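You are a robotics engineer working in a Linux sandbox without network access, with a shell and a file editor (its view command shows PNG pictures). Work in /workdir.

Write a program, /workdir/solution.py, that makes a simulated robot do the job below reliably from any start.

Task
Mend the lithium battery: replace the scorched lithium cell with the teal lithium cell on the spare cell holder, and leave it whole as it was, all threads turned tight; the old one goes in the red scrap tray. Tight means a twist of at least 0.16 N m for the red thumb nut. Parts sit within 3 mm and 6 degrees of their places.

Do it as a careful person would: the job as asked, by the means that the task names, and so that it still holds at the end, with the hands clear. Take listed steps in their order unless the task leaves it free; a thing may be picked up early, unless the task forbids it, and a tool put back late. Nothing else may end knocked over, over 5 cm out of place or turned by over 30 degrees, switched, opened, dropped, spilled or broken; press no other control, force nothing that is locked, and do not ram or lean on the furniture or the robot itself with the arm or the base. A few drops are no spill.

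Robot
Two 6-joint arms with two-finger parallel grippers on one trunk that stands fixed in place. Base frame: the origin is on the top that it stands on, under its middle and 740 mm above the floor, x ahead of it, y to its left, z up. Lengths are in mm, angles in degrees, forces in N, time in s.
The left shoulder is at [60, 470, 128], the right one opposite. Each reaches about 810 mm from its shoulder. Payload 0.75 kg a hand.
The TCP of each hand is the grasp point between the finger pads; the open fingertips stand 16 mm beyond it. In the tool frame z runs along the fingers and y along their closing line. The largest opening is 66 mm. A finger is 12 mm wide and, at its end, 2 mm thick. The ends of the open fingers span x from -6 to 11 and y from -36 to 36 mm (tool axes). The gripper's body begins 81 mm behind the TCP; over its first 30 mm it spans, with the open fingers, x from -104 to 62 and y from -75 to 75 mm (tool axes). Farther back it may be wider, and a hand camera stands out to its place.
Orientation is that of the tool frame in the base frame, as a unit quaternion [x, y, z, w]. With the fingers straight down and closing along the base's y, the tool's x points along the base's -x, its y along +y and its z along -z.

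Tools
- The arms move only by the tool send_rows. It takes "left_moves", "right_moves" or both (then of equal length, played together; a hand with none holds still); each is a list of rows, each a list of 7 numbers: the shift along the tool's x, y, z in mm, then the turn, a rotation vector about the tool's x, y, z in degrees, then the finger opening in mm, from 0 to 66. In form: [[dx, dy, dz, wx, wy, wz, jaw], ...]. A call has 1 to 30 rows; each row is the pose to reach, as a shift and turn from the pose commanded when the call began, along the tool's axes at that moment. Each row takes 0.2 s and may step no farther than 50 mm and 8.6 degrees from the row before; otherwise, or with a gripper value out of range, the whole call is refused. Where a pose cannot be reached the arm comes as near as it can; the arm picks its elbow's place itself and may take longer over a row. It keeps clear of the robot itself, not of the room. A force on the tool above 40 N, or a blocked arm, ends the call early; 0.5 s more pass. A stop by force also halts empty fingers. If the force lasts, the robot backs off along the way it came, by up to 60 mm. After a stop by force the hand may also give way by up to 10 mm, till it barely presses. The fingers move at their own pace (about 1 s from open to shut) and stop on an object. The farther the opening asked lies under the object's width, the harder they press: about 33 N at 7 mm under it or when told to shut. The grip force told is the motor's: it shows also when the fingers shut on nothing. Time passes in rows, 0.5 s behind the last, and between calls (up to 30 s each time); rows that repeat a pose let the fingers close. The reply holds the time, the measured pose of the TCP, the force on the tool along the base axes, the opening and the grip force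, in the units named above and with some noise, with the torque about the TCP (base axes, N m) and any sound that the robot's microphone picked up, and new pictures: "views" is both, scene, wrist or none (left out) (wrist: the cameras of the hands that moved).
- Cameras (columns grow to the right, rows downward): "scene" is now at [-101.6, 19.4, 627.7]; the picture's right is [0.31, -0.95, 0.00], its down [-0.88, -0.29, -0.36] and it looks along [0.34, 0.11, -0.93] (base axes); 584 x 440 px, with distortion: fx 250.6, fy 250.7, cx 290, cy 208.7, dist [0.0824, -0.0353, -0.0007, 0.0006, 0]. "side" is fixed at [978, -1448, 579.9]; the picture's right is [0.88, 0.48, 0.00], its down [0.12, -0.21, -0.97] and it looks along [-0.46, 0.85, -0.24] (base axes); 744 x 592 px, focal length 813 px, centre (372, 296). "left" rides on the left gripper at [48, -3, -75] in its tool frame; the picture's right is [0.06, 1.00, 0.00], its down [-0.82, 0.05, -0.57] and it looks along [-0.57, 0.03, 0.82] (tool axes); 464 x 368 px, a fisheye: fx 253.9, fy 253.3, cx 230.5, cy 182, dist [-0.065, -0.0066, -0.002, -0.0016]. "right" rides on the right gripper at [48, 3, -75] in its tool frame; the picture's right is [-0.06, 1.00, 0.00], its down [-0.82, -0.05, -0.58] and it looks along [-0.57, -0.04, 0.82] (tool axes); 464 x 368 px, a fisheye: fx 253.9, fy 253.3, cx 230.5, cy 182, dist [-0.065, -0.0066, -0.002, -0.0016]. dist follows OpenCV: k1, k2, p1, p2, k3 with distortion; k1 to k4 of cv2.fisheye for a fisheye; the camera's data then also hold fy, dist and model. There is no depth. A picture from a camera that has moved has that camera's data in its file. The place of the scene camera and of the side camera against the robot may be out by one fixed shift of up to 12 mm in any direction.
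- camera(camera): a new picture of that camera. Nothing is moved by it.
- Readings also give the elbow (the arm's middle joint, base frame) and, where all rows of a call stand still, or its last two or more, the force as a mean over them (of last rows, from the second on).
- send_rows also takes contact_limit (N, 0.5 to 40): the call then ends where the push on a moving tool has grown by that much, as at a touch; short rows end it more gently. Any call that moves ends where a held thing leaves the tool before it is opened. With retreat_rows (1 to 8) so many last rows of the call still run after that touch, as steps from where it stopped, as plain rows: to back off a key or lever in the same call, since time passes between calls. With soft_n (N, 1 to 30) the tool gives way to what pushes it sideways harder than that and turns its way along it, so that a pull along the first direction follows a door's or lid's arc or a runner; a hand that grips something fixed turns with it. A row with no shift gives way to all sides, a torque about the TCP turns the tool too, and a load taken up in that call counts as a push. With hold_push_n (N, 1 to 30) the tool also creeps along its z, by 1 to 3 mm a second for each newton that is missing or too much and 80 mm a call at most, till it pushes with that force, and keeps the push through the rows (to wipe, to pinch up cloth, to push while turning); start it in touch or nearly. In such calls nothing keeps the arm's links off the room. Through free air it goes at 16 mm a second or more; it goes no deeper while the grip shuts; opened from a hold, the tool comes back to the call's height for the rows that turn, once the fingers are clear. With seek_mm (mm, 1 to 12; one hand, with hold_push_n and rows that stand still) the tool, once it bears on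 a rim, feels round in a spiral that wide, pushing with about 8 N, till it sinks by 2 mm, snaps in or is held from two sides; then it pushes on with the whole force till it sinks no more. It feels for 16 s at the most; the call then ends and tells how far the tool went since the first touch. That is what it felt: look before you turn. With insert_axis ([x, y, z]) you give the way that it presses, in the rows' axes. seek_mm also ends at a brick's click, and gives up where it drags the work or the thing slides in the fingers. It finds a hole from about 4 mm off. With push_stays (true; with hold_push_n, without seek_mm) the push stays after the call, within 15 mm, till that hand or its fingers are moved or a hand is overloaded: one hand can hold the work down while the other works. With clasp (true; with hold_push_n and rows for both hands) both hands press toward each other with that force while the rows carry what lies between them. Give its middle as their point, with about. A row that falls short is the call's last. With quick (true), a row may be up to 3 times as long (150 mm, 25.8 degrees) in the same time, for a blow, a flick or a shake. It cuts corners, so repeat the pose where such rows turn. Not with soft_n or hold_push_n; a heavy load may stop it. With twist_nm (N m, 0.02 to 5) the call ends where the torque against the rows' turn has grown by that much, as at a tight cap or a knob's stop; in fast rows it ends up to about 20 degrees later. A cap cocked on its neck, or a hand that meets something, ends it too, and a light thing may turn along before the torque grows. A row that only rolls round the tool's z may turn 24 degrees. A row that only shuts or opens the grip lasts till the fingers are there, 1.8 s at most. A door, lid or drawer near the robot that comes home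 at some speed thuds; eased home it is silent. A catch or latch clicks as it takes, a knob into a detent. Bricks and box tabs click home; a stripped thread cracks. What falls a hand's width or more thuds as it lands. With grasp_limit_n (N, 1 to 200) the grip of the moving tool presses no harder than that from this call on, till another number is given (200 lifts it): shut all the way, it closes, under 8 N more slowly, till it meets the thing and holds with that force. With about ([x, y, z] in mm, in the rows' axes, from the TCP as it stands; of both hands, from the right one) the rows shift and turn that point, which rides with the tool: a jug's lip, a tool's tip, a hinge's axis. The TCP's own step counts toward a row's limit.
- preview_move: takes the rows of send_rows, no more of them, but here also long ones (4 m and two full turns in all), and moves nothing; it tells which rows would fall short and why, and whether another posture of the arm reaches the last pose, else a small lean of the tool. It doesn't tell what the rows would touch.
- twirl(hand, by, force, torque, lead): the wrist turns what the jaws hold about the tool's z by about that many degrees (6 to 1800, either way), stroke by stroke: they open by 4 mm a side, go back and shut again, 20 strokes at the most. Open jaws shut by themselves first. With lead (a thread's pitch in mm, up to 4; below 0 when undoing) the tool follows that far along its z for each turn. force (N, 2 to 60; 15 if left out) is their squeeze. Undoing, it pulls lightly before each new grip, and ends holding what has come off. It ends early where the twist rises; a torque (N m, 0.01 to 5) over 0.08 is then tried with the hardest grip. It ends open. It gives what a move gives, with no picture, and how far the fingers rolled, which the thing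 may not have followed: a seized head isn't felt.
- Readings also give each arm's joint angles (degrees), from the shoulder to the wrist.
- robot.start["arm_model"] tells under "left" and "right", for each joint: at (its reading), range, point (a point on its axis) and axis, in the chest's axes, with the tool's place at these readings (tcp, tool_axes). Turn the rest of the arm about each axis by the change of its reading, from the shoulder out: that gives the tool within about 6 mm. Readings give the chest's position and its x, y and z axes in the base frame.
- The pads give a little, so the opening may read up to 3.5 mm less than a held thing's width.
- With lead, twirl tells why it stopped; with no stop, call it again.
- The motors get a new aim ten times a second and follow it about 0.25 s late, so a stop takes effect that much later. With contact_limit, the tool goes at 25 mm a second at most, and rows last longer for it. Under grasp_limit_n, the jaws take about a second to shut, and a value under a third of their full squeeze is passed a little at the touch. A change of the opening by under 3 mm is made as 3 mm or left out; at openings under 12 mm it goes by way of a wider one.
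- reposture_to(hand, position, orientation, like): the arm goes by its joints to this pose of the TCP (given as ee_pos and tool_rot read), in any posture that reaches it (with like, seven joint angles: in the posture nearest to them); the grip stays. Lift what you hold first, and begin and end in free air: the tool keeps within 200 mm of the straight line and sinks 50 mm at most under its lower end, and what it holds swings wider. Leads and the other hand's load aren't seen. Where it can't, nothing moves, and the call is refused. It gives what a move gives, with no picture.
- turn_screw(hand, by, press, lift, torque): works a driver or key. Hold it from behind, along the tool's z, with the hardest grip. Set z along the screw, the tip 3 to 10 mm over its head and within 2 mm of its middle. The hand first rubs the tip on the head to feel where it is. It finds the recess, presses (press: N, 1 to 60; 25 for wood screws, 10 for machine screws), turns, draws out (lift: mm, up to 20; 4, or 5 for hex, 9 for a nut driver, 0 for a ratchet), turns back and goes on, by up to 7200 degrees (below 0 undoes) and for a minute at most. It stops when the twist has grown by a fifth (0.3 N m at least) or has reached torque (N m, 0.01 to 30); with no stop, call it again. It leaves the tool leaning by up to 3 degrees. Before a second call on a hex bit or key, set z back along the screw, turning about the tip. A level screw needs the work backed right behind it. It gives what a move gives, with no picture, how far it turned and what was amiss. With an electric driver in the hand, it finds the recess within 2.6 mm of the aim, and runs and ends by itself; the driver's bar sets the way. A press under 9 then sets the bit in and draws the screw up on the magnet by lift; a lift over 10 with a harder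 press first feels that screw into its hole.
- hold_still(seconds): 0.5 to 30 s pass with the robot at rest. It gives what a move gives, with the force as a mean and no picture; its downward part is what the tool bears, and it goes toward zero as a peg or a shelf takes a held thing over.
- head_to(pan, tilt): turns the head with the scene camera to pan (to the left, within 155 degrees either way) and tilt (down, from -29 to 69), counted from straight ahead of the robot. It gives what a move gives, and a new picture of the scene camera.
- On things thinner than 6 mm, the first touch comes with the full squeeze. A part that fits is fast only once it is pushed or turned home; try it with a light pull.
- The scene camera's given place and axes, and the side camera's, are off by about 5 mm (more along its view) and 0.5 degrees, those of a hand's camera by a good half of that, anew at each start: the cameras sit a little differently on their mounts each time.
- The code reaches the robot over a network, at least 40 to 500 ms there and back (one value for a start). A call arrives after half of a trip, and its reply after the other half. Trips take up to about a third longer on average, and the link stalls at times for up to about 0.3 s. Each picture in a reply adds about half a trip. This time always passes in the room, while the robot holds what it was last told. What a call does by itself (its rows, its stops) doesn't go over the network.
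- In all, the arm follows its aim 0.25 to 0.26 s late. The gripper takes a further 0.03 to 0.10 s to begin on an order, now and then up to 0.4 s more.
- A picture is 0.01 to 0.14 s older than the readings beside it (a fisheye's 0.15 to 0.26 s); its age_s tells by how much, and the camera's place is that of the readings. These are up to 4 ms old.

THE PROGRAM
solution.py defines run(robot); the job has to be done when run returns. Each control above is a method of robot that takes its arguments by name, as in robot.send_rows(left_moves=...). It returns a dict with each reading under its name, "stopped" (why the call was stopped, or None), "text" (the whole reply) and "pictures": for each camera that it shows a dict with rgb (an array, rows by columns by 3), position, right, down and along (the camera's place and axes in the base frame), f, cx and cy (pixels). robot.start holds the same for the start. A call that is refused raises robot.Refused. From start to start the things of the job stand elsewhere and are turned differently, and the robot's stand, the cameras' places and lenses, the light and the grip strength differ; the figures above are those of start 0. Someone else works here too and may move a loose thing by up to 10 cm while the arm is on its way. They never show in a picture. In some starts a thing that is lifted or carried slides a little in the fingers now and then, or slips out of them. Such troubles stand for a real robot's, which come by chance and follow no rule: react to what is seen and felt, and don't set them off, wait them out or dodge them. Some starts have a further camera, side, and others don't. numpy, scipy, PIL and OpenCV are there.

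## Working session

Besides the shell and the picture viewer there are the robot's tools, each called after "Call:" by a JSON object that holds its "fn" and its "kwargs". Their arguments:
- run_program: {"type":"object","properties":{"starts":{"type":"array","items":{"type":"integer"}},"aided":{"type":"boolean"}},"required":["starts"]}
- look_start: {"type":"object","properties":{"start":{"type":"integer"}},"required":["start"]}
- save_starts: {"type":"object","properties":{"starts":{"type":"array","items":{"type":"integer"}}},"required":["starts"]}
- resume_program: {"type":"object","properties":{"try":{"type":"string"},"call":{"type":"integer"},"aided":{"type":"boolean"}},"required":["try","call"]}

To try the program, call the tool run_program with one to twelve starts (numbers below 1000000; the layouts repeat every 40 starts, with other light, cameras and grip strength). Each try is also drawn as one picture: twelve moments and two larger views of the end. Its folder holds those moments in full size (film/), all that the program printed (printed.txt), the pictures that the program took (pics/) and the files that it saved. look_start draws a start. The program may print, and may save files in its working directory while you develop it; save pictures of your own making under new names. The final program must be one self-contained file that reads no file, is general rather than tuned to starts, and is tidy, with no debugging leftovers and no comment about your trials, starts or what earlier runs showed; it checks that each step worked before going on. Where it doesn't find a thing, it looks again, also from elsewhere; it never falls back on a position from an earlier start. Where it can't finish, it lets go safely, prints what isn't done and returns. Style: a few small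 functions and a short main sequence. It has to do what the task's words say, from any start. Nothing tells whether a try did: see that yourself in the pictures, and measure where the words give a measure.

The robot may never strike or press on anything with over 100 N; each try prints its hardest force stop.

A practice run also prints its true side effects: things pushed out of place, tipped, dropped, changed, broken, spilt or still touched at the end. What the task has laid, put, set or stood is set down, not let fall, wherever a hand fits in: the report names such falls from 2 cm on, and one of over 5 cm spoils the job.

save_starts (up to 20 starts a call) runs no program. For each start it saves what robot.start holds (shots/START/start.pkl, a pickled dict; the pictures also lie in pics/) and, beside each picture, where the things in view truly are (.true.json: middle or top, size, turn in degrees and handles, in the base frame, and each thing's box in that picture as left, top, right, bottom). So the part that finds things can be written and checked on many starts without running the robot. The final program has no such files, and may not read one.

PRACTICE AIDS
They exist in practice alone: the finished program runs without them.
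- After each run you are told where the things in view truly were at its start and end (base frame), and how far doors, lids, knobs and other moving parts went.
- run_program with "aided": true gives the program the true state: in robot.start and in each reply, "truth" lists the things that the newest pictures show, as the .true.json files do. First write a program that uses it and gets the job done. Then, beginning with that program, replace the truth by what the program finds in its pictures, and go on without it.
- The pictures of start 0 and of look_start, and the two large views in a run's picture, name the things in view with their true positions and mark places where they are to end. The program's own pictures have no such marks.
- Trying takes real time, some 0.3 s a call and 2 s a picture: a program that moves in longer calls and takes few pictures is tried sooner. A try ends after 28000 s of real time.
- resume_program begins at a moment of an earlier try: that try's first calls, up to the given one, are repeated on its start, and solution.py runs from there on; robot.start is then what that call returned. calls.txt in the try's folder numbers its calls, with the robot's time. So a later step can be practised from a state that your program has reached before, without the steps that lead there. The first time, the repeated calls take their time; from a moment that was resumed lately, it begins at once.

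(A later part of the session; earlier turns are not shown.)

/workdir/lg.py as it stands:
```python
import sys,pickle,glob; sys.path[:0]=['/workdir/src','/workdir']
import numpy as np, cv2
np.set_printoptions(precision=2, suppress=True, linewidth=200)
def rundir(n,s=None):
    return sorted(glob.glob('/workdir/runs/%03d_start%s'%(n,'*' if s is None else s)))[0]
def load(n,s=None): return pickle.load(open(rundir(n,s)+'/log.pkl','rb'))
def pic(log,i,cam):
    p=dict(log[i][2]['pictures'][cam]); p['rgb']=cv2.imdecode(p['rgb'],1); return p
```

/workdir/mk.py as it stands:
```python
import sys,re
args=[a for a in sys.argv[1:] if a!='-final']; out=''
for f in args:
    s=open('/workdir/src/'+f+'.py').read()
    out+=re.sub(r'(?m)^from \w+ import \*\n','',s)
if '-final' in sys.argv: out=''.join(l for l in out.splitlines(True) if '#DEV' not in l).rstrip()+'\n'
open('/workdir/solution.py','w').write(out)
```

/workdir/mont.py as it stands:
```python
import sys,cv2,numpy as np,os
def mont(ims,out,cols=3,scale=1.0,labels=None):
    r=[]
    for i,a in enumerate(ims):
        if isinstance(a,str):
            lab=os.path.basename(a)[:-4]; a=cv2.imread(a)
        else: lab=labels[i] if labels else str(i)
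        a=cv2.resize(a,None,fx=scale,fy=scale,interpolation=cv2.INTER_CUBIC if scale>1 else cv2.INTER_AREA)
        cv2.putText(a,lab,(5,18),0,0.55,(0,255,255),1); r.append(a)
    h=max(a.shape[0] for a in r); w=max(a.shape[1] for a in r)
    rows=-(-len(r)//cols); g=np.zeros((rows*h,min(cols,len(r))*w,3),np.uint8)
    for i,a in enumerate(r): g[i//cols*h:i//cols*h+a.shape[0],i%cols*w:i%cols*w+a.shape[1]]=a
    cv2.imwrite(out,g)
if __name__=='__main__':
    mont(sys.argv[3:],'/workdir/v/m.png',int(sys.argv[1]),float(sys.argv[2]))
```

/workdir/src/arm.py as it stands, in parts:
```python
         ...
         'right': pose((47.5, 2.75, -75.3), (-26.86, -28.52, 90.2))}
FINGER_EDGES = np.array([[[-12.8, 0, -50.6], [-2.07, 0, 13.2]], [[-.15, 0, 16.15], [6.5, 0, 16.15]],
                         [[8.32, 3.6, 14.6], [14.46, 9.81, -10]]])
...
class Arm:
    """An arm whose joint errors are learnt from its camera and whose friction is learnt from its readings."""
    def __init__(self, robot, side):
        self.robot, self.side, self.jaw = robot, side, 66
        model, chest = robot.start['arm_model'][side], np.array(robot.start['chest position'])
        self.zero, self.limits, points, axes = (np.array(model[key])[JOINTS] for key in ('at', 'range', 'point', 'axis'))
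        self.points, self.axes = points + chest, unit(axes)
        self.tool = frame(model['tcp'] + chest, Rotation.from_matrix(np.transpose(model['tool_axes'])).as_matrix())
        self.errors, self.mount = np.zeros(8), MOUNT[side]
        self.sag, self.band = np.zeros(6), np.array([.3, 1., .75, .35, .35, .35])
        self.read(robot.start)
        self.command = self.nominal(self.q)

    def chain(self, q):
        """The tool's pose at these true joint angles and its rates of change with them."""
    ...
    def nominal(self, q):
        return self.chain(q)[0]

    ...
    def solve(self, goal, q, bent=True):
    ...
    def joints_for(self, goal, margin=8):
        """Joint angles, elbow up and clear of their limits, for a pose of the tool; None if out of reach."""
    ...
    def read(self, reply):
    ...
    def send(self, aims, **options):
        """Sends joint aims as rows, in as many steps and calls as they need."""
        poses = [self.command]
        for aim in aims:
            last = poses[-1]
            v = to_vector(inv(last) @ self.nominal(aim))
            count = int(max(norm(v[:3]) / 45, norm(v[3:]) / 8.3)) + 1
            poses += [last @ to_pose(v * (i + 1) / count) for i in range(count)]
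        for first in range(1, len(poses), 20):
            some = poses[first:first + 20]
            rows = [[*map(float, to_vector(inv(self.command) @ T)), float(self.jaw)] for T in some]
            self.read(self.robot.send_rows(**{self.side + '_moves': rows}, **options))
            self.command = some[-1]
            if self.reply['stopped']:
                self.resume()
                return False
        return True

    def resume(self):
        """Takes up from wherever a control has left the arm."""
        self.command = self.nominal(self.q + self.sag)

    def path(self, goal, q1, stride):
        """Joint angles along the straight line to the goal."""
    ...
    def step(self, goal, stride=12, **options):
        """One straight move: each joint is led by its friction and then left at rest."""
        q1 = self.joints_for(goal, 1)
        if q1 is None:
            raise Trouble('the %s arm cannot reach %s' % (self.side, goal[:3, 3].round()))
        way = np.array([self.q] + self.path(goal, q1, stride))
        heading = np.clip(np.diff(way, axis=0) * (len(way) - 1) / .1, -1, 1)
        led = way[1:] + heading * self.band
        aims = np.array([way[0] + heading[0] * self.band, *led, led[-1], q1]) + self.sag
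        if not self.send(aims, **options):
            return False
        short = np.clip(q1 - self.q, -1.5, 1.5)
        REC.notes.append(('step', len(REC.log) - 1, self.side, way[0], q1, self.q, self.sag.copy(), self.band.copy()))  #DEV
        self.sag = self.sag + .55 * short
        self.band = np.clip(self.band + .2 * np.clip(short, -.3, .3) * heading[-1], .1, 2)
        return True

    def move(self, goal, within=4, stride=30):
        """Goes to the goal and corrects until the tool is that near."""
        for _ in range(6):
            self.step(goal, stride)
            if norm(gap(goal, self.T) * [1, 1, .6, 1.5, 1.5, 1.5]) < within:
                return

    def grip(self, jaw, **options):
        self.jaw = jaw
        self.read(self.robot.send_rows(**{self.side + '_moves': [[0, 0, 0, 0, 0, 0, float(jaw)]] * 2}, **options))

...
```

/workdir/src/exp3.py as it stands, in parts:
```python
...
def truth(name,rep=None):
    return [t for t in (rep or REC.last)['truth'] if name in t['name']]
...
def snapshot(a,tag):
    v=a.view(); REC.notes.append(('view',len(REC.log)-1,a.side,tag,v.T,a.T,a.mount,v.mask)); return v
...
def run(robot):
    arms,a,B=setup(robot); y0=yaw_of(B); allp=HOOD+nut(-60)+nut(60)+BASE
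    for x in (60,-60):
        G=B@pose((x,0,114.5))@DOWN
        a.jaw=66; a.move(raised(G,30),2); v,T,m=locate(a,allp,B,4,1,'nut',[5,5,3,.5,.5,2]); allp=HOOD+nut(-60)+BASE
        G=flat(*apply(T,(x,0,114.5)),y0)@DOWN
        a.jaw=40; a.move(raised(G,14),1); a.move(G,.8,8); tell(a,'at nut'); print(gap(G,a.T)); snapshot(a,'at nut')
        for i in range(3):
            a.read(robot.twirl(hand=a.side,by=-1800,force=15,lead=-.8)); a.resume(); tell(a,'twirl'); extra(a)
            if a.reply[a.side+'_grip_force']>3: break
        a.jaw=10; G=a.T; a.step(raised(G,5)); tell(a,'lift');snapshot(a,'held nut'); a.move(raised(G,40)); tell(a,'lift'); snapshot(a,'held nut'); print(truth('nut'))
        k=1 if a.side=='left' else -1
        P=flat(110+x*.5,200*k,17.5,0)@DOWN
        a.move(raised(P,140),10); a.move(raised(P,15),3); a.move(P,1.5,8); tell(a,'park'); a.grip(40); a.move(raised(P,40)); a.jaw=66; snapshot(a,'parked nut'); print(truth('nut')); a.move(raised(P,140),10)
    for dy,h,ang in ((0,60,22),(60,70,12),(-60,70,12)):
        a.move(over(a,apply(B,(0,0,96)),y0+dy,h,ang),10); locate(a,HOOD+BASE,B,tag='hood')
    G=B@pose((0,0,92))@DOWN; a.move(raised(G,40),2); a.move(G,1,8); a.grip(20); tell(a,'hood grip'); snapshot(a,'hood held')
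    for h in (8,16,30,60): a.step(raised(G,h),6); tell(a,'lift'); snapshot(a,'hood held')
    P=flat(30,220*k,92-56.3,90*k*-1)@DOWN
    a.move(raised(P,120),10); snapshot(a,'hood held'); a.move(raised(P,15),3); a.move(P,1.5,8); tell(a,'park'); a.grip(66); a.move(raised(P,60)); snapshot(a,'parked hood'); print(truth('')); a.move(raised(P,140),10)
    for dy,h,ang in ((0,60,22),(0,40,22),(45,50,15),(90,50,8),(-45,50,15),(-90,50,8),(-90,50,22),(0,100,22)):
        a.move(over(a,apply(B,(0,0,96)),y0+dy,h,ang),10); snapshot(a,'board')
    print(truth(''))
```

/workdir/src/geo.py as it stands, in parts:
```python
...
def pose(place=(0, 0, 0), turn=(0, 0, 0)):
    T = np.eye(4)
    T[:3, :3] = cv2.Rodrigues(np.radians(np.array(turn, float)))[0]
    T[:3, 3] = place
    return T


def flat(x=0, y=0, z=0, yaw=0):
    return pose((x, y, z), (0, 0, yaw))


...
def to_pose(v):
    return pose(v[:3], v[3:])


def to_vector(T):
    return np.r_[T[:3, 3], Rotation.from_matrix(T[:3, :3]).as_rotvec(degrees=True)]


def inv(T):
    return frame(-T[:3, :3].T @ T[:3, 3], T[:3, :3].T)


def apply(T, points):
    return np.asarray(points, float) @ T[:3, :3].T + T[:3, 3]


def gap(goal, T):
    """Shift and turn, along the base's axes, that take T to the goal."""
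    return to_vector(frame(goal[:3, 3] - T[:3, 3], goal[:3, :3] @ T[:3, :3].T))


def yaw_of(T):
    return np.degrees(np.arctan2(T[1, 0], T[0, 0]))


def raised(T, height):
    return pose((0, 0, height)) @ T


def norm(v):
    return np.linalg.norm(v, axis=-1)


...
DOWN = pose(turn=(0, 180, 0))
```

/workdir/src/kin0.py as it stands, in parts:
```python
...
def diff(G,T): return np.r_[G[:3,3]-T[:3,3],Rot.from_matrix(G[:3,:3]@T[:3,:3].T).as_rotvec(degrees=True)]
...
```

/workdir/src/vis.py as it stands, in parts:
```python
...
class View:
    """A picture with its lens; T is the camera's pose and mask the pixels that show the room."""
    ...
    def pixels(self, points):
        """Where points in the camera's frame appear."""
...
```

```bash
cd /workdir && cat > t2.py <<'E'
from lg import *
from arm import *
class R: pass
def series(log,side,back=200):
    r=R(); r.start=log[0][2]; a=Arm(r,side); cmd=a.command; out=[]
    for i,(name,k,rep) in enumerate(log[1:],1):
        if name!='send_rows' or side+'_moves' not in k: continue
        rows=np.array(k[side+'_moves'])
        cmd=cmd@to_pose(rows[-1,:6]); a.read(rep); qc=a.solve(cmd,a.q,False)
        T,J=a.chain(a.q); F=np.array(rep.get(side+'_mean force',rep[side+'_wrist_force'])); M=np.array(rep[side+'_moment'])
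        Jv=J[:3]+np.radians(np.cross(J[3:].T,-back*T[:3,2])).T
        tau=-(np.degrees(Jv.T@F)/1000+J[3:].T@M)
        out.append(np.r_[i,rep['time'],qc,a.q,tau,abs(rows[:,:6]).max()>0])
    return np.array(out),a
if __name__=='__main__':
  log,_=load(8)
  for back in (200,170,100):
    D,a=series(log,'right',back)
    for sl in (slice(1,103),slice(104,None)):
        d=D[sl]; h=np.where((d[1:,20]==0)&(d[:-1,20]==0))[0]
        rate=(d[h+1,8:14]-d[h,8:14])/(d[h+1,1]-d[h,1])[:,None]; tau=(d[h+1,14:20]+d[h,14:20])/2
        print(back,'corr',[round(np.corrcoef(rate[:,j],tau[:,j])[0,1],2) for j in range(6)],'tau range',np.percentile(d[:,14:20],2,axis=0),np.percentile(d[:,14:20],98,axis=0))
        print('   kp',[round(-np.sum((d[h+1,14+j]-d[h,14+j])*tau[:,j])/np.sum((d[h+1,8+j]-d[h,8+j])*tau[:,j]),2) for j in range(6)])
  D,a=series(log,'right')
  for d in D[104:175]: print(int(d[0]),int(d[20]),'cmd',d[[3,4,6]],'lag',d[2:8]-d[8:14],'tau',d[14:20])
E
python3 t2.py
```

```text
200 corr [np.float64(0.46), np.float64(0.65), np.float64(0.83), np.float64(0.14), np.float64(0.26), np.float64(0.16)] tau range [-0.38 -4.45 -1.9  -0.13 -0.44 -0.08] [0.45 2.44 1.55 0.12 0.44 0.07]
   kp [np.float64(5.55), np.float64(2.85), np.float64(4.28), np.float64(0.31), np.float64(2.86), np.float64(-0.87)]
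200 corr [np.float64(0.68), np.float64(0.74), np.float64(0.84), np.float64(0.22), np.float64(0.18), np.float64(0.05)] tau range [-0.42 -3.27 -2.46 -0.11 -0.42 -0.05] [0.42 1.77 1.95 0.14 0.4  0.06]
   kp [np.float64(-0.22), np.float64(4.34), np.float64(3.57), np.float64(5.78), np.float64(3.57), np.float64(1.57)]
170 corr [np.float64(0.46), np.float64(0.62), np.float64(0.84), np.float64(0.13), np.float64(-0.03), np.float64(0.16)] tau range [-0.38 -3.98 -2.67 -0.13 -0.66 -0.08] [0.45 2.48 1.96 0.13 0.66 0.07]
   kp [np.float64(5.54), np.float64(3.14), np.float64(5.57), np.float64(0.32), np.float64(-15.29), np.float64(-0.87)]
170 corr [np.float64(0.68), np.float64(0.76), np.float64(0.84), np.float64(0.19), np.float64(0.26), np.float64(0.05)] tau range [-0.42 -2.98 -2.6  -0.09 -0.35 -0.05] [0.42 1.57 2.34 0.15 0.53 0.06]
   kp [np.float64(-0.2), np.float64(3.69), np.float64(4.15), np.float64(6.56), np.float64(3.78), np.float64(1.52)]
100 corr [np.float64(0.46), np.float64(0.26), np.float64(0.79), np.float64(0.08), np.float64(-0.15), np.float64(0.16)] tau range [-0.38 -3.35 -4.45 -0.12 -2.57 -0.08] [0.46 2.71 3.12 0.12 2.17 0.07]
   kp [np.float64(5.52), np.float64(33.73), np.float64(8.81), np.float64(1.12), np.float64(-25.83), np.float64(-0.87)]
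100 corr [np.float64(0.68), np.float64(0.77), np.float64(0.81), np.float64(0.09), np.float64(0.15), np.float64(0.05)] tau range [-0.42 -2.4  -3.05 -0.11 -0.6  -0.05] [0.42 1.26 3.49 0.22 1.42 0.06]
   kp [np.float64(-0.16), np.float64(2.69), np.float64(5.72), np.float64(20.65), np.float64(-198.41), np.float64(1.39)]
105 1 cmd [ -4.81 101.    83.85] lag [-0.44 -1.51  1.12  0.51 -0.36 -0.34] tau [ 0.31 -2.87  2.08  0.13 -0.33  0.07]
106 0 cmd [ -4.81 101.    83.85] lag [-0.42 -1.46  0.96  0.49 -0.33 -0.33] tau [ 0.19 -3.18  1.83  0.14 -0.29  0.06]
107 0 cmd [ -4.81 101.    83.85] lag [-0.42 -1.42  0.91  0.49 -0.31 -0.33] tau [ 0.38 -3.07  1.62  0.12 -0.26 -0.01]
108 0 cmd [ -4.81 101.    83.85] lag [-0.43 -1.39  0.87  0.48 -0.3  -0.34] tau [ 0.26 -2.83  1.43  0.12 -0.23  0.05]
109 0 cmd [ -4.81 101.    83.85] lag [-0.45 -1.35  0.83  0.5  -0.29 -0.35] tau [ 0.09 -2.82  1.22  0.1  -0.22  0.05]
110 0 cmd [ -4.81 101.    83.85] lag [-0.46 -1.32  0.8   0.5  -0.32 -0.35] tau [ 0.21 -2.8   1.07  0.04 -0.22  0.03]
111 0 cmd [ -4.81 101.    83.85] lag [-0.47 -1.28  0.76  0.49 -0.29 -0.36] tau [ 0.25 -2.81  0.81  0.08 -0.2   0.07]
112 1 cmd [ -4.81 101.5   83.85] lag [-0.5  -1.23  0.8   0.37 -0.28 -0.37] tau [-0.25 -3.53  1.71  0.12 -0.39 -0.03]
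113 0 cmd [ -4.81 101.5   83.85] lag [-0.48 -1.11  0.62  0.38 -0.25 -0.36] tau [-0.17 -3.17  1.77  0.1  -0.41 -0.05]
114 0 cmd [ -4.81 101.5   83.85] lag [-0.48 -1.09  0.58  0.38 -0.26 -0.35] tau [-0.24 -3.03  1.66  0.11 -0.36  0.02]
115 1 cmd [ -4.81 102.    83.85] lag [-0.49 -0.79  0.16  0.49  0.17 -0.37] tau [-0.56 -3.05  1.43  0.03 -0.17 -0.03]
116 0 cmd [ -4.81 102.    83.85] lag [-0.33 -0.75  0.12  0.39  0.18 -0.24] tau [-0.21 -2.53  0.64  0.11  0.33 -0.06]
117 0 cmd [ -4.81 102.    83.85] lag [-0.32 -0.71  0.09  0.4   0.17 -0.23] tau [-0.29 -2.39  0.55  0.09  0.32 -0.05]
118 1 cmd [ -4.81 102.5   83.85] lag [-0.28 -0.71  0.35  0.41  0.15 -0.21] tau [-0.01 -2.27  1.79  0.    0.08 -0.02]
119 0 cmd [ -4.81 102.5   83.85] lag [-0.27 -0.68  0.3   0.41  0.17 -0.21] tau [-0.06 -2.4   1.73 -0.03  0.04 -0.02]
120 0 cmd [ -4.81 102.5   83.85] lag [-0.28 -0.66  0.24  0.41  0.16 -0.21] tau [ 0.04 -2.39  1.42 -0.02  0.1  -0.01]
121 1 cmd [ -4.81 102.    83.85] lag [-0.27 -0.65 -0.23  0.51  0.16 -0.21] tau [ 0.18 -2.63 -1.13 -0.11  0.24  0.01]
122 0 cmd [ -4.81 102.    83.85] lag [-0.27 -0.63 -0.21  0.51  0.14 -0.21] tau [ 0.17 -2.24 -0.71 -0.07  0.31  0.01]
123 0 cmd [ -4.81 102.    83.85] lag [-0.28 -0.6  -0.22  0.54  0.16 -0.22] tau [ 0.03 -2.1  -0.58 -0.06  0.28  0.04]
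124 1 cmd [ -4.81 101.5   83.85] lag [-0.3  -0.57 -0.69  0.53  0.13 -0.23] tau [-0.27 -2.3  -2.02  0.    0.15 -0.05]
125 0 cmd [ -4.81 101.5   83.85] lag [-0.3  -0.54 -0.65  0.55  0.15 -0.23] tau [-0.04 -2.42 -1.83  0.03  0.2  -0.01]
126 0 cmd [ -4.81 101.5   83.85] lag [-0.31 -0.53 -0.61  0.55  0.14 -0.23] tau [-0.16 -2.38 -1.59 -0.03  0.14 -0.03]
127 1 cmd [ -4.81 101.    83.85] lag [-0.29 -0.53 -0.8   0.47  0.09 -0.22] tau [-0.28 -2.1  -1.59  0.09 -0.26  0.  ]
128 0 cmd [ -4.81 101.    83.85] lag [-0.25 -0.48 -0.76  0.38  0.12 -0.27] tau [-0.22 -2.4  -1.66  0.13 -0.25 -0.  ]
129 0 cmd [ -4.81 101.    83.85] lag [-0.25 -0.44 -0.73  0.36  0.16 -0.27] tau [-0.13 -2.09 -1.8   0.   -0.15  0.01]
130 1 cmd [ -4.81 100.5   83.85] lag [-0.23 -0.49 -1.1   0.48  0.29 -0.27] tau [ 0.13 -2.83 -2.28 -0.09 -0.42 -0.02]
131 0 cmd [ -4.81 100.5   83.85] lag [-0.22 -0.4  -1.04  0.46  0.31 -0.26] tau [ 0.14 -2.21 -1.8  -0.03 -0.1  -0.02]
132 0 cmd [ -4.81 100.5   83.85] lag [-0.25 -0.36 -0.88  0.48  0.31 -0.2 ] tau [ 0.03 -1.53 -2.46  0.    0.19  0.02]
133 1 cmd [ -4.81 100.    83.85] lag [-0.35 -0.42 -0.63  0.53  0.06 -0.34] tau [ 0.26 -1.15 -2.23  0.01  0.4   0.02]
134 0 cmd [ -4.81 100.    83.85] lag [-0.35 -0.37 -0.6   0.51  0.09 -0.34] tau [ 0.21 -1.77 -1.72  0.01 -0.14  0.05]
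135 0 cmd [ -4.81 100.    83.85] lag [-0.39 -0.32 -0.61  0.48  0.12 -0.31] tau [ 0.22 -1.55 -1.41  0.01 -0.09  0.03]
136 1 cmd [-4.81 99.5  83.85] lag [-0.39 -0.31 -0.81  0.54  0.07 -0.32] tau [-0.15 -1.39 -2.56 -0.02  0.15  0.04]
137 0 cmd [-4.81 99.5  83.85] lag [-0.43 -0.28 -0.74  0.49  0.09 -0.39] tau [ 0.22 -1.66 -2.05  0.   -0.21  0.06]
138 0 cmd [-4.81 99.5  83.85] lag [-0.47 -0.27 -0.7   0.53  0.12 -0.41] tau [ 0.38 -1.59 -1.79  0.   -0.18  0.06]
139 1 cmd [ -4.81 100.01  83.84] lag [-0.44 -0.24 -0.21  0.42  0.17 -0.43] tau [-0.42 -1.57  1.02  0.11 -0.35 -0.02]
140 0 cmd [ -4.81 100.01  83.84] lag [-0.4  -0.22 -0.26  0.43  0.19 -0.45] tau [-0.31 -1.91  1.31  0.14 -0.3  -0.04]
141 0 cmd [ -4.81 100.01  83.85] lag [-0.39 -0.21 -0.27  0.43  0.18 -0.44] tau [-0.26 -1.86  1.13  0.09 -0.32 -0.04]
142 1 cmd [ -4.81 100.5   83.85] lag [-0.32 -0.23  0.1   0.39  0.19 -0.36] tau [ 0.18 -1.88  1.74 -0.02 -0.16  0.02]
143 0 cmd [ -4.81 100.5   83.85] lag [-0.34 -0.2   0.03  0.43  0.23 -0.37] tau [-0.1  -1.75  1.74  0.   -0.13 -0.01]
144 0 cmd [ -4.81 100.5   83.85] lag [-0.34 -0.19 -0.02  0.43  0.23 -0.37] tau [-0.01 -1.68  1.52  0.01 -0.13 -0.03]
145 1 cmd [ -4.81 101.    83.85] lag [-0.38 -0.14  0.09  0.56  0.23 -0.4 ] tau [-0.07 -1.34  1.95 -0.09 -0.06  0.02]
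146 0 cmd [ -4.81 101.    83.85] lag [-0.41 -0.12  0.05  0.59  0.23 -0.41] tau [ 0.22 -1.05  1.39 -0.11  0.01  0.05]
147 0 cmd [ -4.81 101.    83.85] lag [-0.42 -0.11  0.    0.62  0.26 -0.34] tau [ 0.1  -1.04  1.26 -0.06  0.01  0.06]
148 1 cmd [ -4.81 101.    83.85] lag [-0.25 -0.13 -0.61  0.42  0.22 -0.28] tau [ 0.06 -0.83 -2.74  0.14  0.45 -0.  ]
149 0 cmd [ -4.81 101.    83.85] lag [-0.22 -0.12 -0.52  0.41  0.2  -0.26] tau [-0.23 -0.47 -2.37  0.09  0.42  0.01]
150 0 cmd [ -4.81 101.    83.85] lag [-0.2  -0.13 -0.43  0.42  0.16 -0.25] tau [-0.38 -0.48 -2.11  0.08  0.39 -0.04]
151 1 cmd [ -4.81 101.    83.85] lag [-0.21 -0.06 -0.18  0.4   0.21 -0.25] tau [ 0.07 -1.89  2.03 -0.07 -0.46  0.02]
152 0 cmd [ -4.81 101.    83.85] lag [-0.22 -0.07 -0.22  0.42  0.18 -0.26] tau [-0.04 -1.27  1.4   0.   -0.12  0.03]
153 0 cmd [ -4.81 101.    83.85] lag [-0.23 -0.06 -0.24  0.41  0.18 -0.27] tau [ 0.22 -1.11  0.95 -0.04 -0.03  0.02]
154 1 cmd [ -4.81 101.    83.85] lag [-0.33 -0.07 -1.08  0.49  0.25 -0.37] tau [ 0.16 -0.88 -2.41  0.04 -0.01  0.03]
155 0 cmd [ -4.81 101.    83.85] lag [-0.35 -0.04 -0.85  0.49  0.21 -0.38] tau [ 0.25 -0.76 -2.41  0.06  0.17  0.03]
156 0 cmd [ -4.81 101.    83.85] lag [-0.34  0.01 -0.82  0.47  0.25 -0.38] tau [ 0.22 -0.85 -2.11  0.04  0.11 -0.  ]
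157 1 cmd [ -4.81 101.    83.85] lag [-0.35 -0.02 -0.25  0.46  0.4  -0.38] tau [ 0.28 -1.65  1.83 -0.04 -0.43 -0.01]
158 0 cmd [ -4.81 101.    83.85] lag [-0.34  0.01 -0.31  0.47  0.43 -0.38] tau [-0.23 -1.07  1.03 -0.01 -0.12  0.03]
159 0 cmd [ -4.81 101.    83.85] lag [-0.34  0.01 -0.34  0.47  0.43 -0.38] tau [-0.15 -1.13  0.86 -0.   -0.08  0.  ]
160 1 cmd [ -4.11 101.01  83.84] lag [-0.31  0.7  -0.37  0.36  0.45 -0.35] tau [-0.4   0.83  1.55  0.1  -0.19 -0.01]
161 0 cmd [ -4.11 101.01  83.84] lag [-0.29  0.71 -0.43  0.37  0.45 -0.34] tau [-0.33  0.54  1.24  0.11 -0.17 -0.01]
162 0 cmd [ -4.11 101.01  83.84] lag [-0.3   0.69 -0.45  0.41  0.44 -0.35] tau [-0.12  0.59  1.03  0.09 -0.17 -0.04]
163 1 cmd [ -3.41 101.    83.85] lag [-0.3   1.14 -0.48  0.4   0.5  -0.35] tau [-0.2   1.66  0.68 -0.06 -0.23  0.01]
164 0 cmd [ -3.41 101.    83.85] lag [-0.24  1.05 -0.5   0.4   0.49 -0.32] tau [-0.13  1.56  0.16 -0.03  0.    0.  ]
165 0 cmd [ -3.41 101.    83.85] lag [-0.24  1.02 -0.5   0.4   0.49 -0.32] tau [-0.16  1.77  0.2  -0.03  0.02  0.02]
166 1 cmd [ -2.71 101.01  83.84] lag [-0.27  0.95 -0.48  0.6   0.5  -0.35] tau [ 0.5   1.79 -0.85 -0.12  0.23 -0.01]
167 0 cmd [ -2.71 101.01  83.84] lag [-0.31  0.77 -0.44  0.6   0.46 -0.37] tau [-0.02  1.65 -1.36  0.06  0.38 -0.01]
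168 0 cmd [ -2.71 101.01  83.84] lag [-0.32  0.76 -0.43  0.6   0.47 -0.38] tau [-0.07  1.59 -1.13 -0.02  0.34  0.02]
169 1 cmd [ -3.41 101.    83.85] lag [-0.27  0.04 -0.39  0.56  0.3  -0.35] tau [ 0.11 -0.28  0.27  0.03 -0.04 -0.01]
170 0 cmd [ -3.41 101.    83.85] lag [-0.31  0.07 -0.42  0.62  0.34 -0.37] tau [-0.06 -0.78  0.09 -0.02 -0.07 -0.01]
171 0 cmd [ -3.41 101.    83.85] lag [-0.31  0.07 -0.42  0.62  0.34 -0.37] tau [ 0.01 -0.83  0.07  0.02 -0.03 -0.  ]
172 1 cmd [ -4.11 101.    83.85] lag [-0.27 -0.65 -0.33  0.44 -0.01 -0.42] tau [-0.2  -1.94 -1.41  0.01  0.24 -0.03]
173 0 cmd [ -4.11 101.    83.85] lag [-0.27 -0.59 -0.33  0.42  0.04 -0.42] tau [ 0.26 -2.49 -0.52  0.02 -0.26  0.  ]
174 0 cmd [ -4.11 101.    83.85] lag [-0.28 -0.58 -0.31  0.45  0.02 -0.42] tau [ 0.1  -2.37 -0.45 -0.   -0.28  0.01]
175 1 cmd [ -4.81 101.    83.85] lag [-0.25 -0.96 -0.34  0.34  0.02 -0.4 ] tau [-0.41 -3.02 -0.8   0.11 -0.08 -0.02]
```

```bash
cd /workdir && python3 - <<'E'
s=open('src/arm.py').read()
s=s.replace("""        self.sag, self.band = np.zeros(6), np.array([.3, 1., .75, .35, .35, .35])
""","""        self.sag = np.zeros(6)
""")
s=s.replace("""FINGER_EDGES =""","""FRICTION = np.array([.12, .9, .35, .1, .12, .12])
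FINGER_EDGES =""")
s=s.replace("""            count = int(max(norm(v[:3]) / 45, norm(v[3:]) / 8.3)) + 1
""","""            count = int(max(norm(v[:3]) / 45, norm(v[3:]) / (8.3 if abs(v[:5]).max() > 1e-3 else 23))) + 1
""")
a=s.index("        way = np.array([self.q] + self.path("); b=s.index("    def move(")
s=s[:a]+'''        if abs(q1 - self.q)[1] < .3:
            q1 = self.spare_shoulder(q1)
        way = np.array([self.q] + self.path(goal, q1, stride))
        lead = np.clip(np.diff(way, axis=0) * (len(way) - 1) / .15, -1, 1) * FRICTION
        led = way[1:] + lead
        if not self.send(np.array([way[0] + lead[0], *led, led[-1], q1]) + self.sag, **options):
            return False
        REC.notes.append(('step', len(REC.log) - 1, self.side, way[0], q1, self.q, self.sag.copy(), gap(goal, self.T)))  #DEV
        self.sag = self.sag + self.doubt / (self.doubt + 1) * np.clip(q1 - self.q, -1.5, 1.5)
        self.doubt = self.doubt / (self.doubt + 1) + .1 + norm(q1 - way[0]) / 30
        return True

    def spare_shoulder(self, q):
        """Angles for the same place that leave the shoulder, the stickiest joint, where it is."""
        rates = self.chain(q)[1] * np.array([[1], [1], [1], [.3], [.3], [.3]])
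        back = self.q[1] - q[1]
        return q + np.insert(np.linalg.lstsq(np.delete(rates, 1, 1), -rates[:, 1] * back, rcond=None)[0], 1, back)

    def roll(self, angle, **options):
        """Turns the wrist alone, by the right-hand rule about the fingers."""
        aim = self.solve(self.command, self.q, False)
        aim[5] += angle
        return self.send([aim - np.eye(6)[5] * angle / 2, aim], **options)

    def torques(self):
        """The motors' torques beyond the arm's weight, in N m."""
        T, rates = self.chain(self.q)
        force, moment = (np.array(self.reply[self.side + key]) for key in ('_wrist_force', '_moment'))
        at_wrist = rates[:3] + np.radians(np.cross(rates[3:].T, -200 * T[:3, 2])).T
        return -np.degrees(at_wrist.T @ force) / 1000 - rates[3:].T @ moment

'''+s[b:]
s=s.replace("        self.sag = np.zeros(6)\n","        self.sag, self.doubt = np.zeros(6), 4\n")
s=s.replace("        self.command = self.nominal(self.q + self.sag)\n","        self.command, self.doubt = self.nominal(self.q + self.sag), 2\n")
s=s.replace("norm(gap(goal, self.T) * [1, 1, .6, 1.5, 1.5, 1.5])","norm(gap(goal, self.T) * [1, 1, .6, .7, .7, 1])")
open('src/arm.py','w').write(s)
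s=open('src/exp3.py').read()
a=s.index("        for i in range(3):\n            a.read(robot.twirl"); b=s.index("        a.jaw=10; G=a.T")
s=s[:a]+'''        a.jaw=34; a.roll(110-a.q[5]); a.move(G@pose(turn=(0,0,to_vector(inv(G)@a.T)[5])),1)
        for i in range(16):
            a.grip(0,grasp_limit_n=25); z0=a.T[2,3]; w=a.width; a.roll(-240); t=a.torques(); z1=a.T[2,3]; S=a.T; cmd=a.solve(a.command,a.q,False)
            a.send([a.joints_for(raised(S,4))+a.sag+np.sign(a.joints_for(raised(S,4))-a.q)*FRICTION]*2); snapshot(a,'stroke')
            n=min(truth('nut'),key=lambda t:norm(np.array(t['centre'][:2])-G[:2,3]))
            print(i,'w',w,'z %.1f %.1f %.1f'%(z0,z1,a.T[2,3]),'tau',t,a.torques(),n['centre'],n['yaw'],n['tilt'],truth('base')[0]['centre'],truth('base')[0]['yaw'],a.reply['stopped'])
            if a.T[2,3]-z1>2.8: break
            a.send([cmd]); a.grip(34); a.roll(240); G=flat(*G[:2,3],n['centre'][2]+12,yaw_of(a.T@DOWN))@DOWN; a.move(G,1.2)
'''+s[b:]
s=s.replace("a.jaw=10; G=a.T","G=a.T").replace("a.grip(20)","a.grip(0,grasp_limit_n=200)")
open('src/exp3.py','w').write(s)
E
python3 mk.py geo vis arm exp3 rec
```

```text
(no output)
```

Call:
{"fn": "run_program", "kwargs": {"starts": [36], "aided": true}}

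```text
start 36: the program ran to its end; ended at 363 s after 189 calls; force stops 1, the hardest at 40 N; side effects: none; picture: runs/009_start36/film.png
truly, at the start (base frame, mm): battery base middle [200.0, -38.0, 52.0], turned -69.0 degrees; teal lithium cell middle [189.0, -8.0, 41.0], turned -69.0 degrees; teal lithium cell middle [197.0, -28.0, 41.0], turned -69.0 degrees; teal lithium cell middle [212.0, -288.0, 33.0], turned 92.0 degrees; teal lithium cell middle [212.0, -67.0, 41.0], turned -69.0 degrees; grey battery hood middle [200.0, -38.0, 78.0], turned -69.0 degrees; red thumb nut middle [179.0, 18.0, 102.0], turned -69.0 degrees; red thumb nut middle [222.0, -94.0, 102.0], turned -69.0 degrees; scorched lithium cell middle [204.0, -48.0, 41.0], turned -69.0 degrees; red scrap tray top [251.0, 167.0, 4.0], turned -86.0 degrees; battery leaflet middle [460.0, -123.0, 133.0], turned -84.0 degrees; red scrap tray middle [251.0, 167.0, 14.0], turned -86.0 degrees; spare cell holder middle [261.0, -262.0, 11.0], turned -92.0 degrees; yellow polishing cloth middle [423.0, 310.0, 18.0], its own corners [[497.0, 290.0, 1.0], [512.0, 374.0, 7.0], [339.0, 287.0, 1.0], [414.0, 184.0, 1.0]], 29% lying open
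truly, at the end (base frame, mm): battery base middle [179.0, -142.0, 52.0], turned -38.0 degrees; teal lithium cell middle [154.0, -122.0, 41.0], turned -43.0 degrees; teal lithium cell middle [170.0, -136.0, 41.0], turned -39.0 degrees; teal lithium cell middle [212.0, -288.0, 33.0], turned 92.0 degrees; teal lithium cell middle [204.0, -162.0, 41.0], turned -36.0 degrees; grey battery hood middle [179.0, -142.0, 78.0], turned -38.0 degrees; red thumb nut middle [132.0, -104.0, 105.0], turned 160.0 degrees; red thumb nut middle [226.0, -179.0, 102.0], turned -38.0 degrees; scorched lithium cell middle [187.0, -148.0, 41.0], turned -36.0 degrees; red scrap tray top [251.0, 167.0, 4.0], turned -86.0 degrees; battery leaflet middle [460.0, -123.0, 133.0], turned -84.0 degrees; spare cell holder middle [261.0, -262.0, 11.0], turned -92.0 degrees; red scrap tray middle [251.0, 167.0, 14.0], turned -86.0 degrees; yellow polishing cloth middle [423.0, 310.0, 18.0], its own corners [[497.0, 290.0, 1.0], [512.0, 374.0, 7.0], [339.0, 287.0, 1.0], [414.0, 184.0, 1.0]], 29% lying open
 [512.0, 374.0, 7.0], [339.0, 287.0, 1.0], [414.0, 184.0, 1.0]], 'lies_open': 0.29}, {'name': 'red scrap tray', 'centre': [251.0, 167.0, 14.0], 'size': [130.0, 100.0, 28.0], 'yaw': -86.0, 'tilt': 0, 'foot_top_z': [0.0, 28.0]}, {'name': 'battery leaflet', 'centre': [460.0, -123.0, 133.0], 'size': [420.0, 193.0, 265.0], 'yaw': -84.0, 'tilt': 0, 'foot_top_z': [0.0, 265.0]}]
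[{'name': 'battery base', 'centre': [179.0, -142.0, 52.0], 'size': [174.0, 74.0, 104.0], 'yaw': -38.0, 'tilt': 0, 'foot_top_z': [0.0, 104.0]}, {'name': 'teal lithium cell', 'centre': [154.0, -122.0, 41.0], 'size': [18.0, 18.0, 65.0], 'yaw': -43.0, 'tilt': 0, 'foot_top_z': [8.0, 73.0]}, {'name': 'teal lithium cell', 'centre': [170.0, -136.0, 41.0], 'size': [18.0, 18.0, 65.0], 'yaw': -39.0, 'tilt': 0, 'foot_top_z': [8.0, 73.0]}, {'name': 'teal lithium cell', 'centre': [212.0, -288.0, 33.0], 'size': [18.0, 18.0, 65.0], 'yaw': 92.0, 'tilt': 0, 'foot_top_z': [0.0, 65.0]}, {'name': 'teal lithium cell', 'centre': [204.0, -162.0, 41.0], 'size': [18.0, 18.0, 65.0], 'yaw': -36.0, 'tilt': 0, 'foot_top_z': [8.0, 73.0]}, {'name': 'grey battery hood', 'centre': [179.0, -142.0, 78.0], 'size': [154.0, 42.0, 36.0], 'yaw': -38.0, 'tilt': 0, 'foot_top_z': [60.0, 96.0]}, {'name': 'red thumb nut', 'centre': [132.0, -104.0, 105.0], 'size': [24.0, 24.0, 13.0], 'yaw': 160.0, 'tilt': 0, 'foot_top_z': [98.0, 111.0]}, {'name': 'red thumb nut', 'centre': [226.0, -179.0, 102.0], 'size': [24.0, 24.0, 13.0], 'yaw': -38.0, 'tilt': 0, 'foot_top_z': [96.0, 109.0]}, {'name': 'scorched lithium cell', 'centre': [187.0, -148.0, 41.0], 'size': [18.0, 18.0, 65.0], 'yaw': -36.0, 'tilt': 0, 'foot_top_z': [8.0, 73.0]}, {'name': 'red scrap tray', 'top': [251.0, 167.0, 4.0], 'size': [124.0, 94.0], 'yaw': -86.0}, {'name': 'battery leaflet', 'centre': [460.0, -123.0, 133.0], 'size': [420.0, 193.0, 265.0], 'yaw': -84.0, 'tilt': 0, 'foot_top_z': [0.0, 265.0]}, {'name': 'spare cell holder', 'centre': [261.0, -262.0, 11.0], 'size': [64.0, 52.0, 22.0], 'yaw': -92.0, 'tilt': 0, 'foot_top_z': [0.0, 22.0]}, {'name': 'red scrap tray', 'centre': [251.0, 167.0, 14.0], 'size': [130.0, 100.0, 28.0], 'yaw': -86.0, 'tilt': 0, 'foot_top_z':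 [0.0, 28.0]}, {'name': 'yellow polishing cloth', 'centre': [423.0, 310.0, 18.0], 'corners': [[304.0, 306.0, 16.0], [414.0, 184.0, 1.0], [524.0, 334.0, 3.0], [486.0, 381.0, 14.0]], 'top_z': 63.0, 'own_corners': [[497.0, 290.0, 1.0], [512.0, 374.0, 7.0], [339.0, 287.0, 1.0], [414.0, 184.0, 1.0]], 'lies_open': 0.29}]
```

```bash
cd /workdir && cut -c1-230 runs/009_start36/printed.txt | head -70
```

```text
mount [-4.13 -0.25  5.43 -0.13 -0.37 -0.18] 1.0
fit cal [-10.85   3.4   -2.24   1.47   1.63  -0.55] 0.86
cal [-0.   -0.01 -0.34 -0.09 -1.83  0.01  0.    0.  ] [206.29 -35.07   0.  ] 110.45736997868269 0.17628516555515245
fit cal [-0.03 -0.2  -0.26  0.05 -0.08 -0.05] 0.98
cal [ 0.   -0.18 -0.12 -0.16 -1.84  0.28  0.    0.  ] [206.56 -36.14   0.  ] 110.16165844436449 0.19184715956086887
fit cal [-0.12  1.54 -0.15  0.53 -0.08 -0.05] 0.77
cal [-0.   -0.52  0.38 -0.27 -2.03 -1.49  0.01 -0.  ] [206.23 -37.8    0.  ] 111.93397783079851 0.4666634283367206
fit cal [ 0.7  -1.83 -0.09 -0.71 -0.31  0.04] 0.87
cal [-0.   -0.14 -0.24 -0.26 -1.65 -0.8  -0.    0.  ] [206.7  -36.66   0.  ] 111.24596070292834 0.7376289863017969
fit cal [ 1.23  0.1   0.23 -0.27 -0.45 -0.08] 0.86
cal [-0.    0.08 -0.53 -0.36 -1.39 -0.39  0.04  0.01] [207.23 -36.73   0.  ] 110.82271160057192 0.7517683469700955
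truth [200. -38.   0.] 111.0
fit nut [-0.54  0.25 -0.17 -0.12  0.14 -0.14] 0.91
at nut stop None T [185.98  19.63 114.42] yaw 110.8 w 40.0 F [-0.1, -0.9, 0.1] M [0.28, -0.08, -0.01]
[-0.3  -0.66 -0.23 -0.08  0.06  0.  ]
0 w 23.0 z 113.7 114.2 114.6 tau [ 0.75  0.69  0.93 -0.15 -0.45 -0.07] [-0.14 -4.08 -2.49 -0.01  0.5   0.04] [177.0, 17.0, 103.0] 168.0 0 [199.0, -38.0, 52.0] -68.0 None
1 w 22.7 z 115.4 115.5 118.2 tau [-0.24  1.71  0.01 -0.04  0.38 -0.06] [-0.24 -2.93 -4.45 -0.03  0.51 -0.01] [178.0, 17.0, 105.0] 44.0 1 [200.0, -38.0, 53.0] -68.0 None
2 w 22.4 z 116.2 116.8 118.2 tau [-0.73  1.19  1.33 -0.26 -0.02 -0.07] [ 0.24 -3.32 -4.1  -0.04  0.51 -0.02] [176.0, 18.0, 105.0] -78.0 1 [199.0, -37.0, 53.0] -68.0 None
3 w 22.4 z 116.8 117.2 119.3 tau [-0.81  0.96 -0.11 -0.02  0.23 -0.03] [ 0.23 -2.71 -4.41 -0.05  0.36  0.03] [175.0, 18.0, 106.0] 163.0 1 [198.0, -37.0, 53.0] -68.0 None
4 w 22.4 z 117.4 118.3 120.1 tau [-1.02  1.72  0.24 -0.17  0.38 -0.05] [ 0.03 -3.33 -2.07  0.05 -0.15  0.01] [178.0, 19.0, 107.0] 43.0 1 [199.0, -36.0, 53.0] -69.0 None
5 w 22.4 z 118.5 119.2 123.2 tau [-1.27  0.88  2.26  0.15 -0.18 -0.05] [ 0.69 -3.34 -4.28 -0.08  0.34  0.01] [178.0, 19.0, 109.0] -76.0 1 [199.0, -35.0, 54.0] -69.0 None
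lift stop None T [182.03  17.53 126.96] yaw -151.2 w 22.7 F [-1.7, -3.1, -4.8] M [-0.31, 0.0, 0.0]
lift stop None T [182.56  18.24 159.06] yaw -151.1 w 23.7 F [0.3, 1.2, -5.3] M [-0.16, -0.09, 0.0]
[{'name': 'red thumb nut', 'centre': [178.0, 19.0, 141.0], 'size': [24.0, 24.0, 13.0], 'yaw': -76.0, 'tilt': 17, 'foot_top_z': [131.0, 151.0]}, {'name': 'red thumb nut', 'centre': [220.0, -87.0, 104.0], 'size': [24.0, 24.0, 13.0],
park stop None T [ 141.63 -197.     21.54] yaw -0.3 w 0.0 F [-2.5, -9.4, 6.7] M [1.1, -0.27, -0.04]
[{'name': 'red thumb nut', 'centre': [134.0, -101.0, 106.0], 'size': [24.0, 24.0, 13.0], 'yaw': 159.0, 'tilt': 2, 'foot_top_z': [99.0, 113.0]}, {'name': 'red thumb nut', 'centre': [228.0, -176.0, 103.0], 'size': [24.0, 24.0, 13.0]
fit nut [ 0.31  5.09  0.22 -0.08 -0.01 -1.14] 0.02
at nut stop None T [222.62 -95.17 114.57] yaw 110.9 w 40.0 F [4.0, 5.8, -1.1] M [-0.01, 0.07, 0.01]
[-0.19  0.36  0.15  0.39 -0.22 -0.04]
0 w 0.0 z 115.2 115.7 120.4 tau [-0.34 -0.41 -1.41  0.11  0.33  0.01] [ 0.32 -3.48 -2.19  0.05  0.42  0.08] [226.0, -179.0, 102.0] -38.0 0 [179.0, -142.0, 52.0] -38.0 None
lift stop None T [220.69 -95.93 124.7 ] yaw -163.4 w 0.0 F [-4.5, -8.2, -7.7] M [0.38, -0.31, 0.0]
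lift stop None T [221.13 -95.53 157.76] yaw -163.4 w 0.0 F [1.5, 4.9, -1.1] M [-0.35, 0.22, -0.02]
[{'name': 'red thumb nut', 'centre': [132.0, -104.0, 105.0], 'size': [24.0, 24.0, 13.0], 'yaw': 160.0, 'tilt': 0, 'foot_top_z': [98.0, 111.0]}, {'name': 'red thumb nut', 'centre': [226.0, -179.0, 102.0], 'size': [24.0, 24.0, 13.0]
park stop None T [  80.85 -200.79   16.73] yaw 0.2 w 0.0 F [-1.3, 6.3, -0.6] M [-0.26, -0.06, 0.02]
[{'name': 'red thumb nut', 'centre': [132.0, -104.0, 105.0], 'size': [24.0, 24.0, 13.0], 'yaw': 160.0, 'tilt': 0, 'foot_top_z': [98.0, 111.0]}, {'name': 'red thumb nut', 'centre': [226.0, -179.0, 102.0], 'size': [24.0, 24.0, 13.0]
fit hood [ 0.55 -2.29 -0.66  0.11 -0.28  0.59] 0.02
fit hood [10.88 14.58 -1.16 -0.54 -0.36  4.52] 0.02
fit hood [-12.6    7.2   -0.89  -0.19  -0.31  -1.07] 0.02
hood grip stop None T [206.98 -38.49  92.21] yaw 110.6 w 0.0 F [-2.7, -7.2, -1.9] M [0.04, -0.12, 0.02]
lift stop None T [207.15 -37.14  99.21] yaw 110.8 w 0.0 F [-4.3, -14.2, -5.3] M [0.38, -0.22, 0.04]
lift stop None T [206.65 -35.39 104.12] yaw 110.8 w 0.0 F [-0.3, 2.8, -1.7] M [-0.13, -0.06, 0.0]
lift stop None T [206.53 -36.76 117.65] yaw 110.7 w 0.0 F [0.1, -1.2, -4.6] M [0.09, 0.09, -0.02]
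lift stop None T [207.26 -35.59 150.55] yaw 111.1 w 0.0 F [1.0, 3.1, -3.3] M [0.11, 0.06, 0.02]
park stop None T [  30.1  -220.81   35.87] yaw 90.0 w 0.0 F [-1.5, 4.1, 0.8] M [-0.42, -0.1, 0.0]
[{'name': 'battery base', 'centre': [179.0, -142.0, 52.0], 'size': [174.0, 74.0, 104.0], 'yaw': -38.0, 'tilt': 0, 'foot_top_z': [0.0, 104.0]}, {'name': 'teal lithium cell', 'centre': [154.0, -122.0, 41.0], 'size': [18.0, 18.0, 65.
[{'name': 'battery base', 'centre': [179.0, -142.0, 52.0], 'size': [174.0, 74.0, 104.0], 'yaw': -38.0, 'tilt': 0, 'foot_top_z': [0.0, 104.0]}, {'name': 'teal lithium cell', 'centre': [154.0, -122.0, 41.0], 'size': [18.0, 18.0, 65.
```

View /workdir/runs/009_start36/film.png

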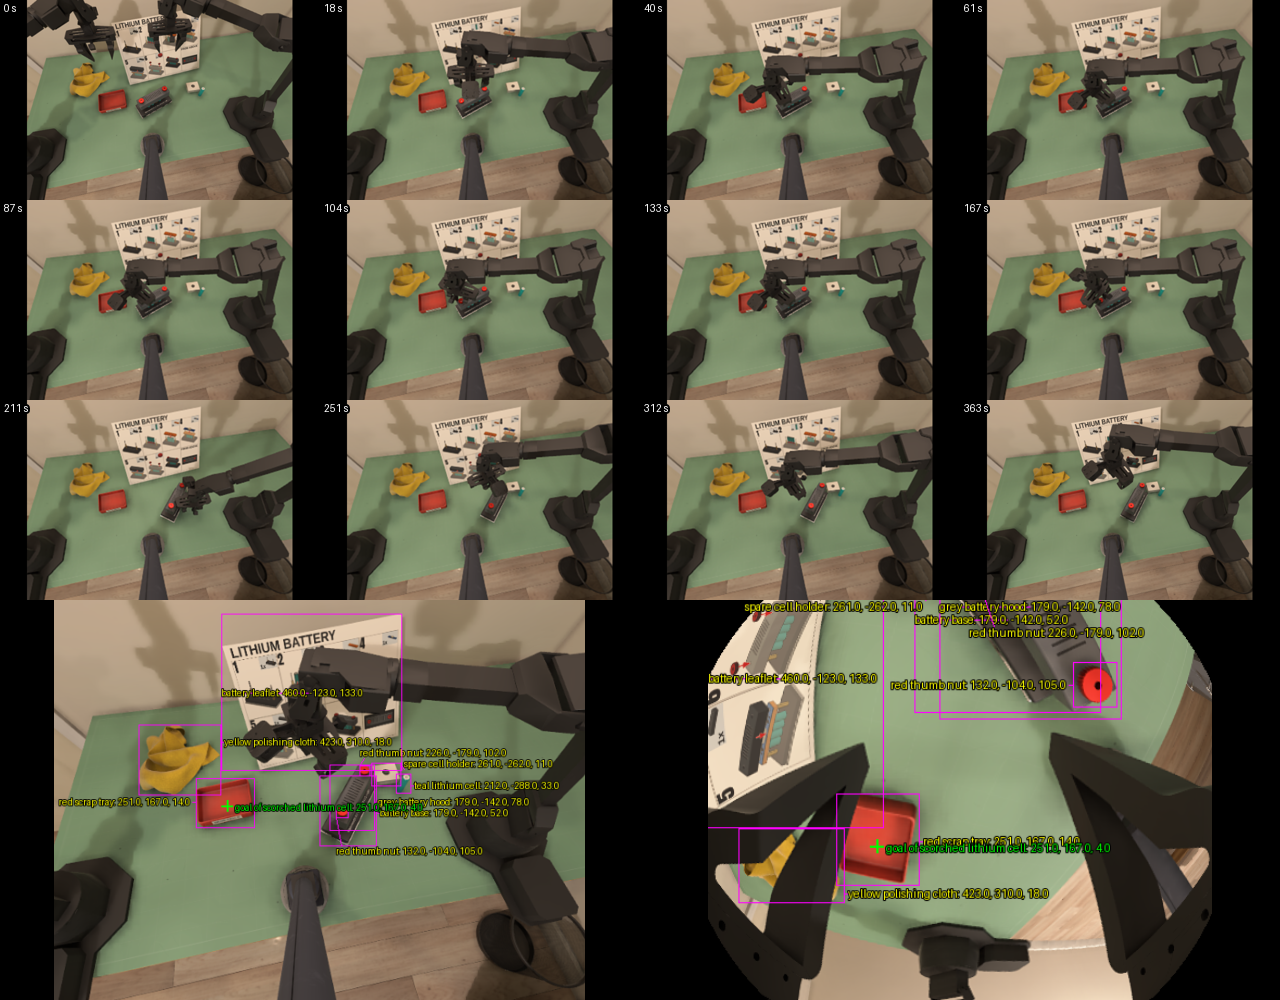

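```bash
cd /workdir && cat >> lg.py <<'E'
from mont import mont
def views(n,tag=None,s=None):
    from vis import View
    log,notes=load(n,s); out=[]
    for x in notes:
        if x[0]=='view' and (tag is None or x[3].startswith(tag)):
            v=View(pic(log,x[1],x[2]),x[4]); v.tag,v.tool,v.mount,v.mask,v.i,v.rep,v.side=x[3],x[5],x[6],x[7],x[1],log[x[1]][2],x[2]; out.append(v)
    return out
def bgr(v,mask=False):
    im=v.rgb[:,:,::-1].copy()
    if mask:
        c,_=cv2.findContours(v.mask,cv2.RETR_LIST,cv2.CHAIN_APPROX_NONE); cv2.drawContours(im,c,-1,(255,255,0),1)
    return im
def dots(v,s=2):
    from geo import apply
    img=cv2.resize(bgr(v),None,fx=s,fy=s,interpolation=cv2.INTER_CUBIC)
    if hasattr(v,'last'):
        P,T,w=v.last
        for u,k in zip(v.pixels(apply(T,P)),w): cv2.circle(img,tuple(np.round(((u+.5)*s-.5)*16).astype(int)),14,(0,255,255) if k>.5 else (255,0,255),-1,cv2.LINE_AA,4)
    return img
E
python3 - <<'E'
from lg import *
V=views(9); print([v.tag for v in V])
S=[V[i] for i in (5,6,7,10,13,14)]
mont([bgr(v,1) for v in S],'v/m.png',3,1.4,[v.tag for v in S])
log,notes=load(9)
E=np.array([n[7] for n in notes if n[0]=='step' and abs(n[4]-n[3]).max()<6]); print(len(E),np.median(abs(E),0),np.percentile(abs(E),90,axis=0))
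print([l[2]['stopped'] for l in log[1:] if l[2]['stopped']])
E
```

```text
['cal', 'cal', 'cal', 'cal', 'cal', 'nut', 'at nut', 'stroke', 'stroke', 'stroke', 'stroke', 'stroke', 'stroke', 'held nut', 'held nut', 'parked nut', 'nut', 'at nut', 'stroke', 'held nut', 'held nut', 'parked nut', 'hood', 'hood', 'hood', 'hood held', 'hood held', 'hood held', 'hood held', 'hood held', 'hood held', 'parked hood', 'board', 'board', 'board', 'board', 'board', 'board', 'board', 'board']
57 [0.64 0.66 1.18 0.28 0.12 0.07] [1.28 1.67 4.04 0.62 0.29 0.28]
['stopped in row 20 (right hand): the held thing left the tool; the commanded pose is now the measured one', 'stopped in row 4 (right hand): the force on the tool passed its limit at 40 N (the readings are from after the stop); the commanded pose is now the measured one']
```

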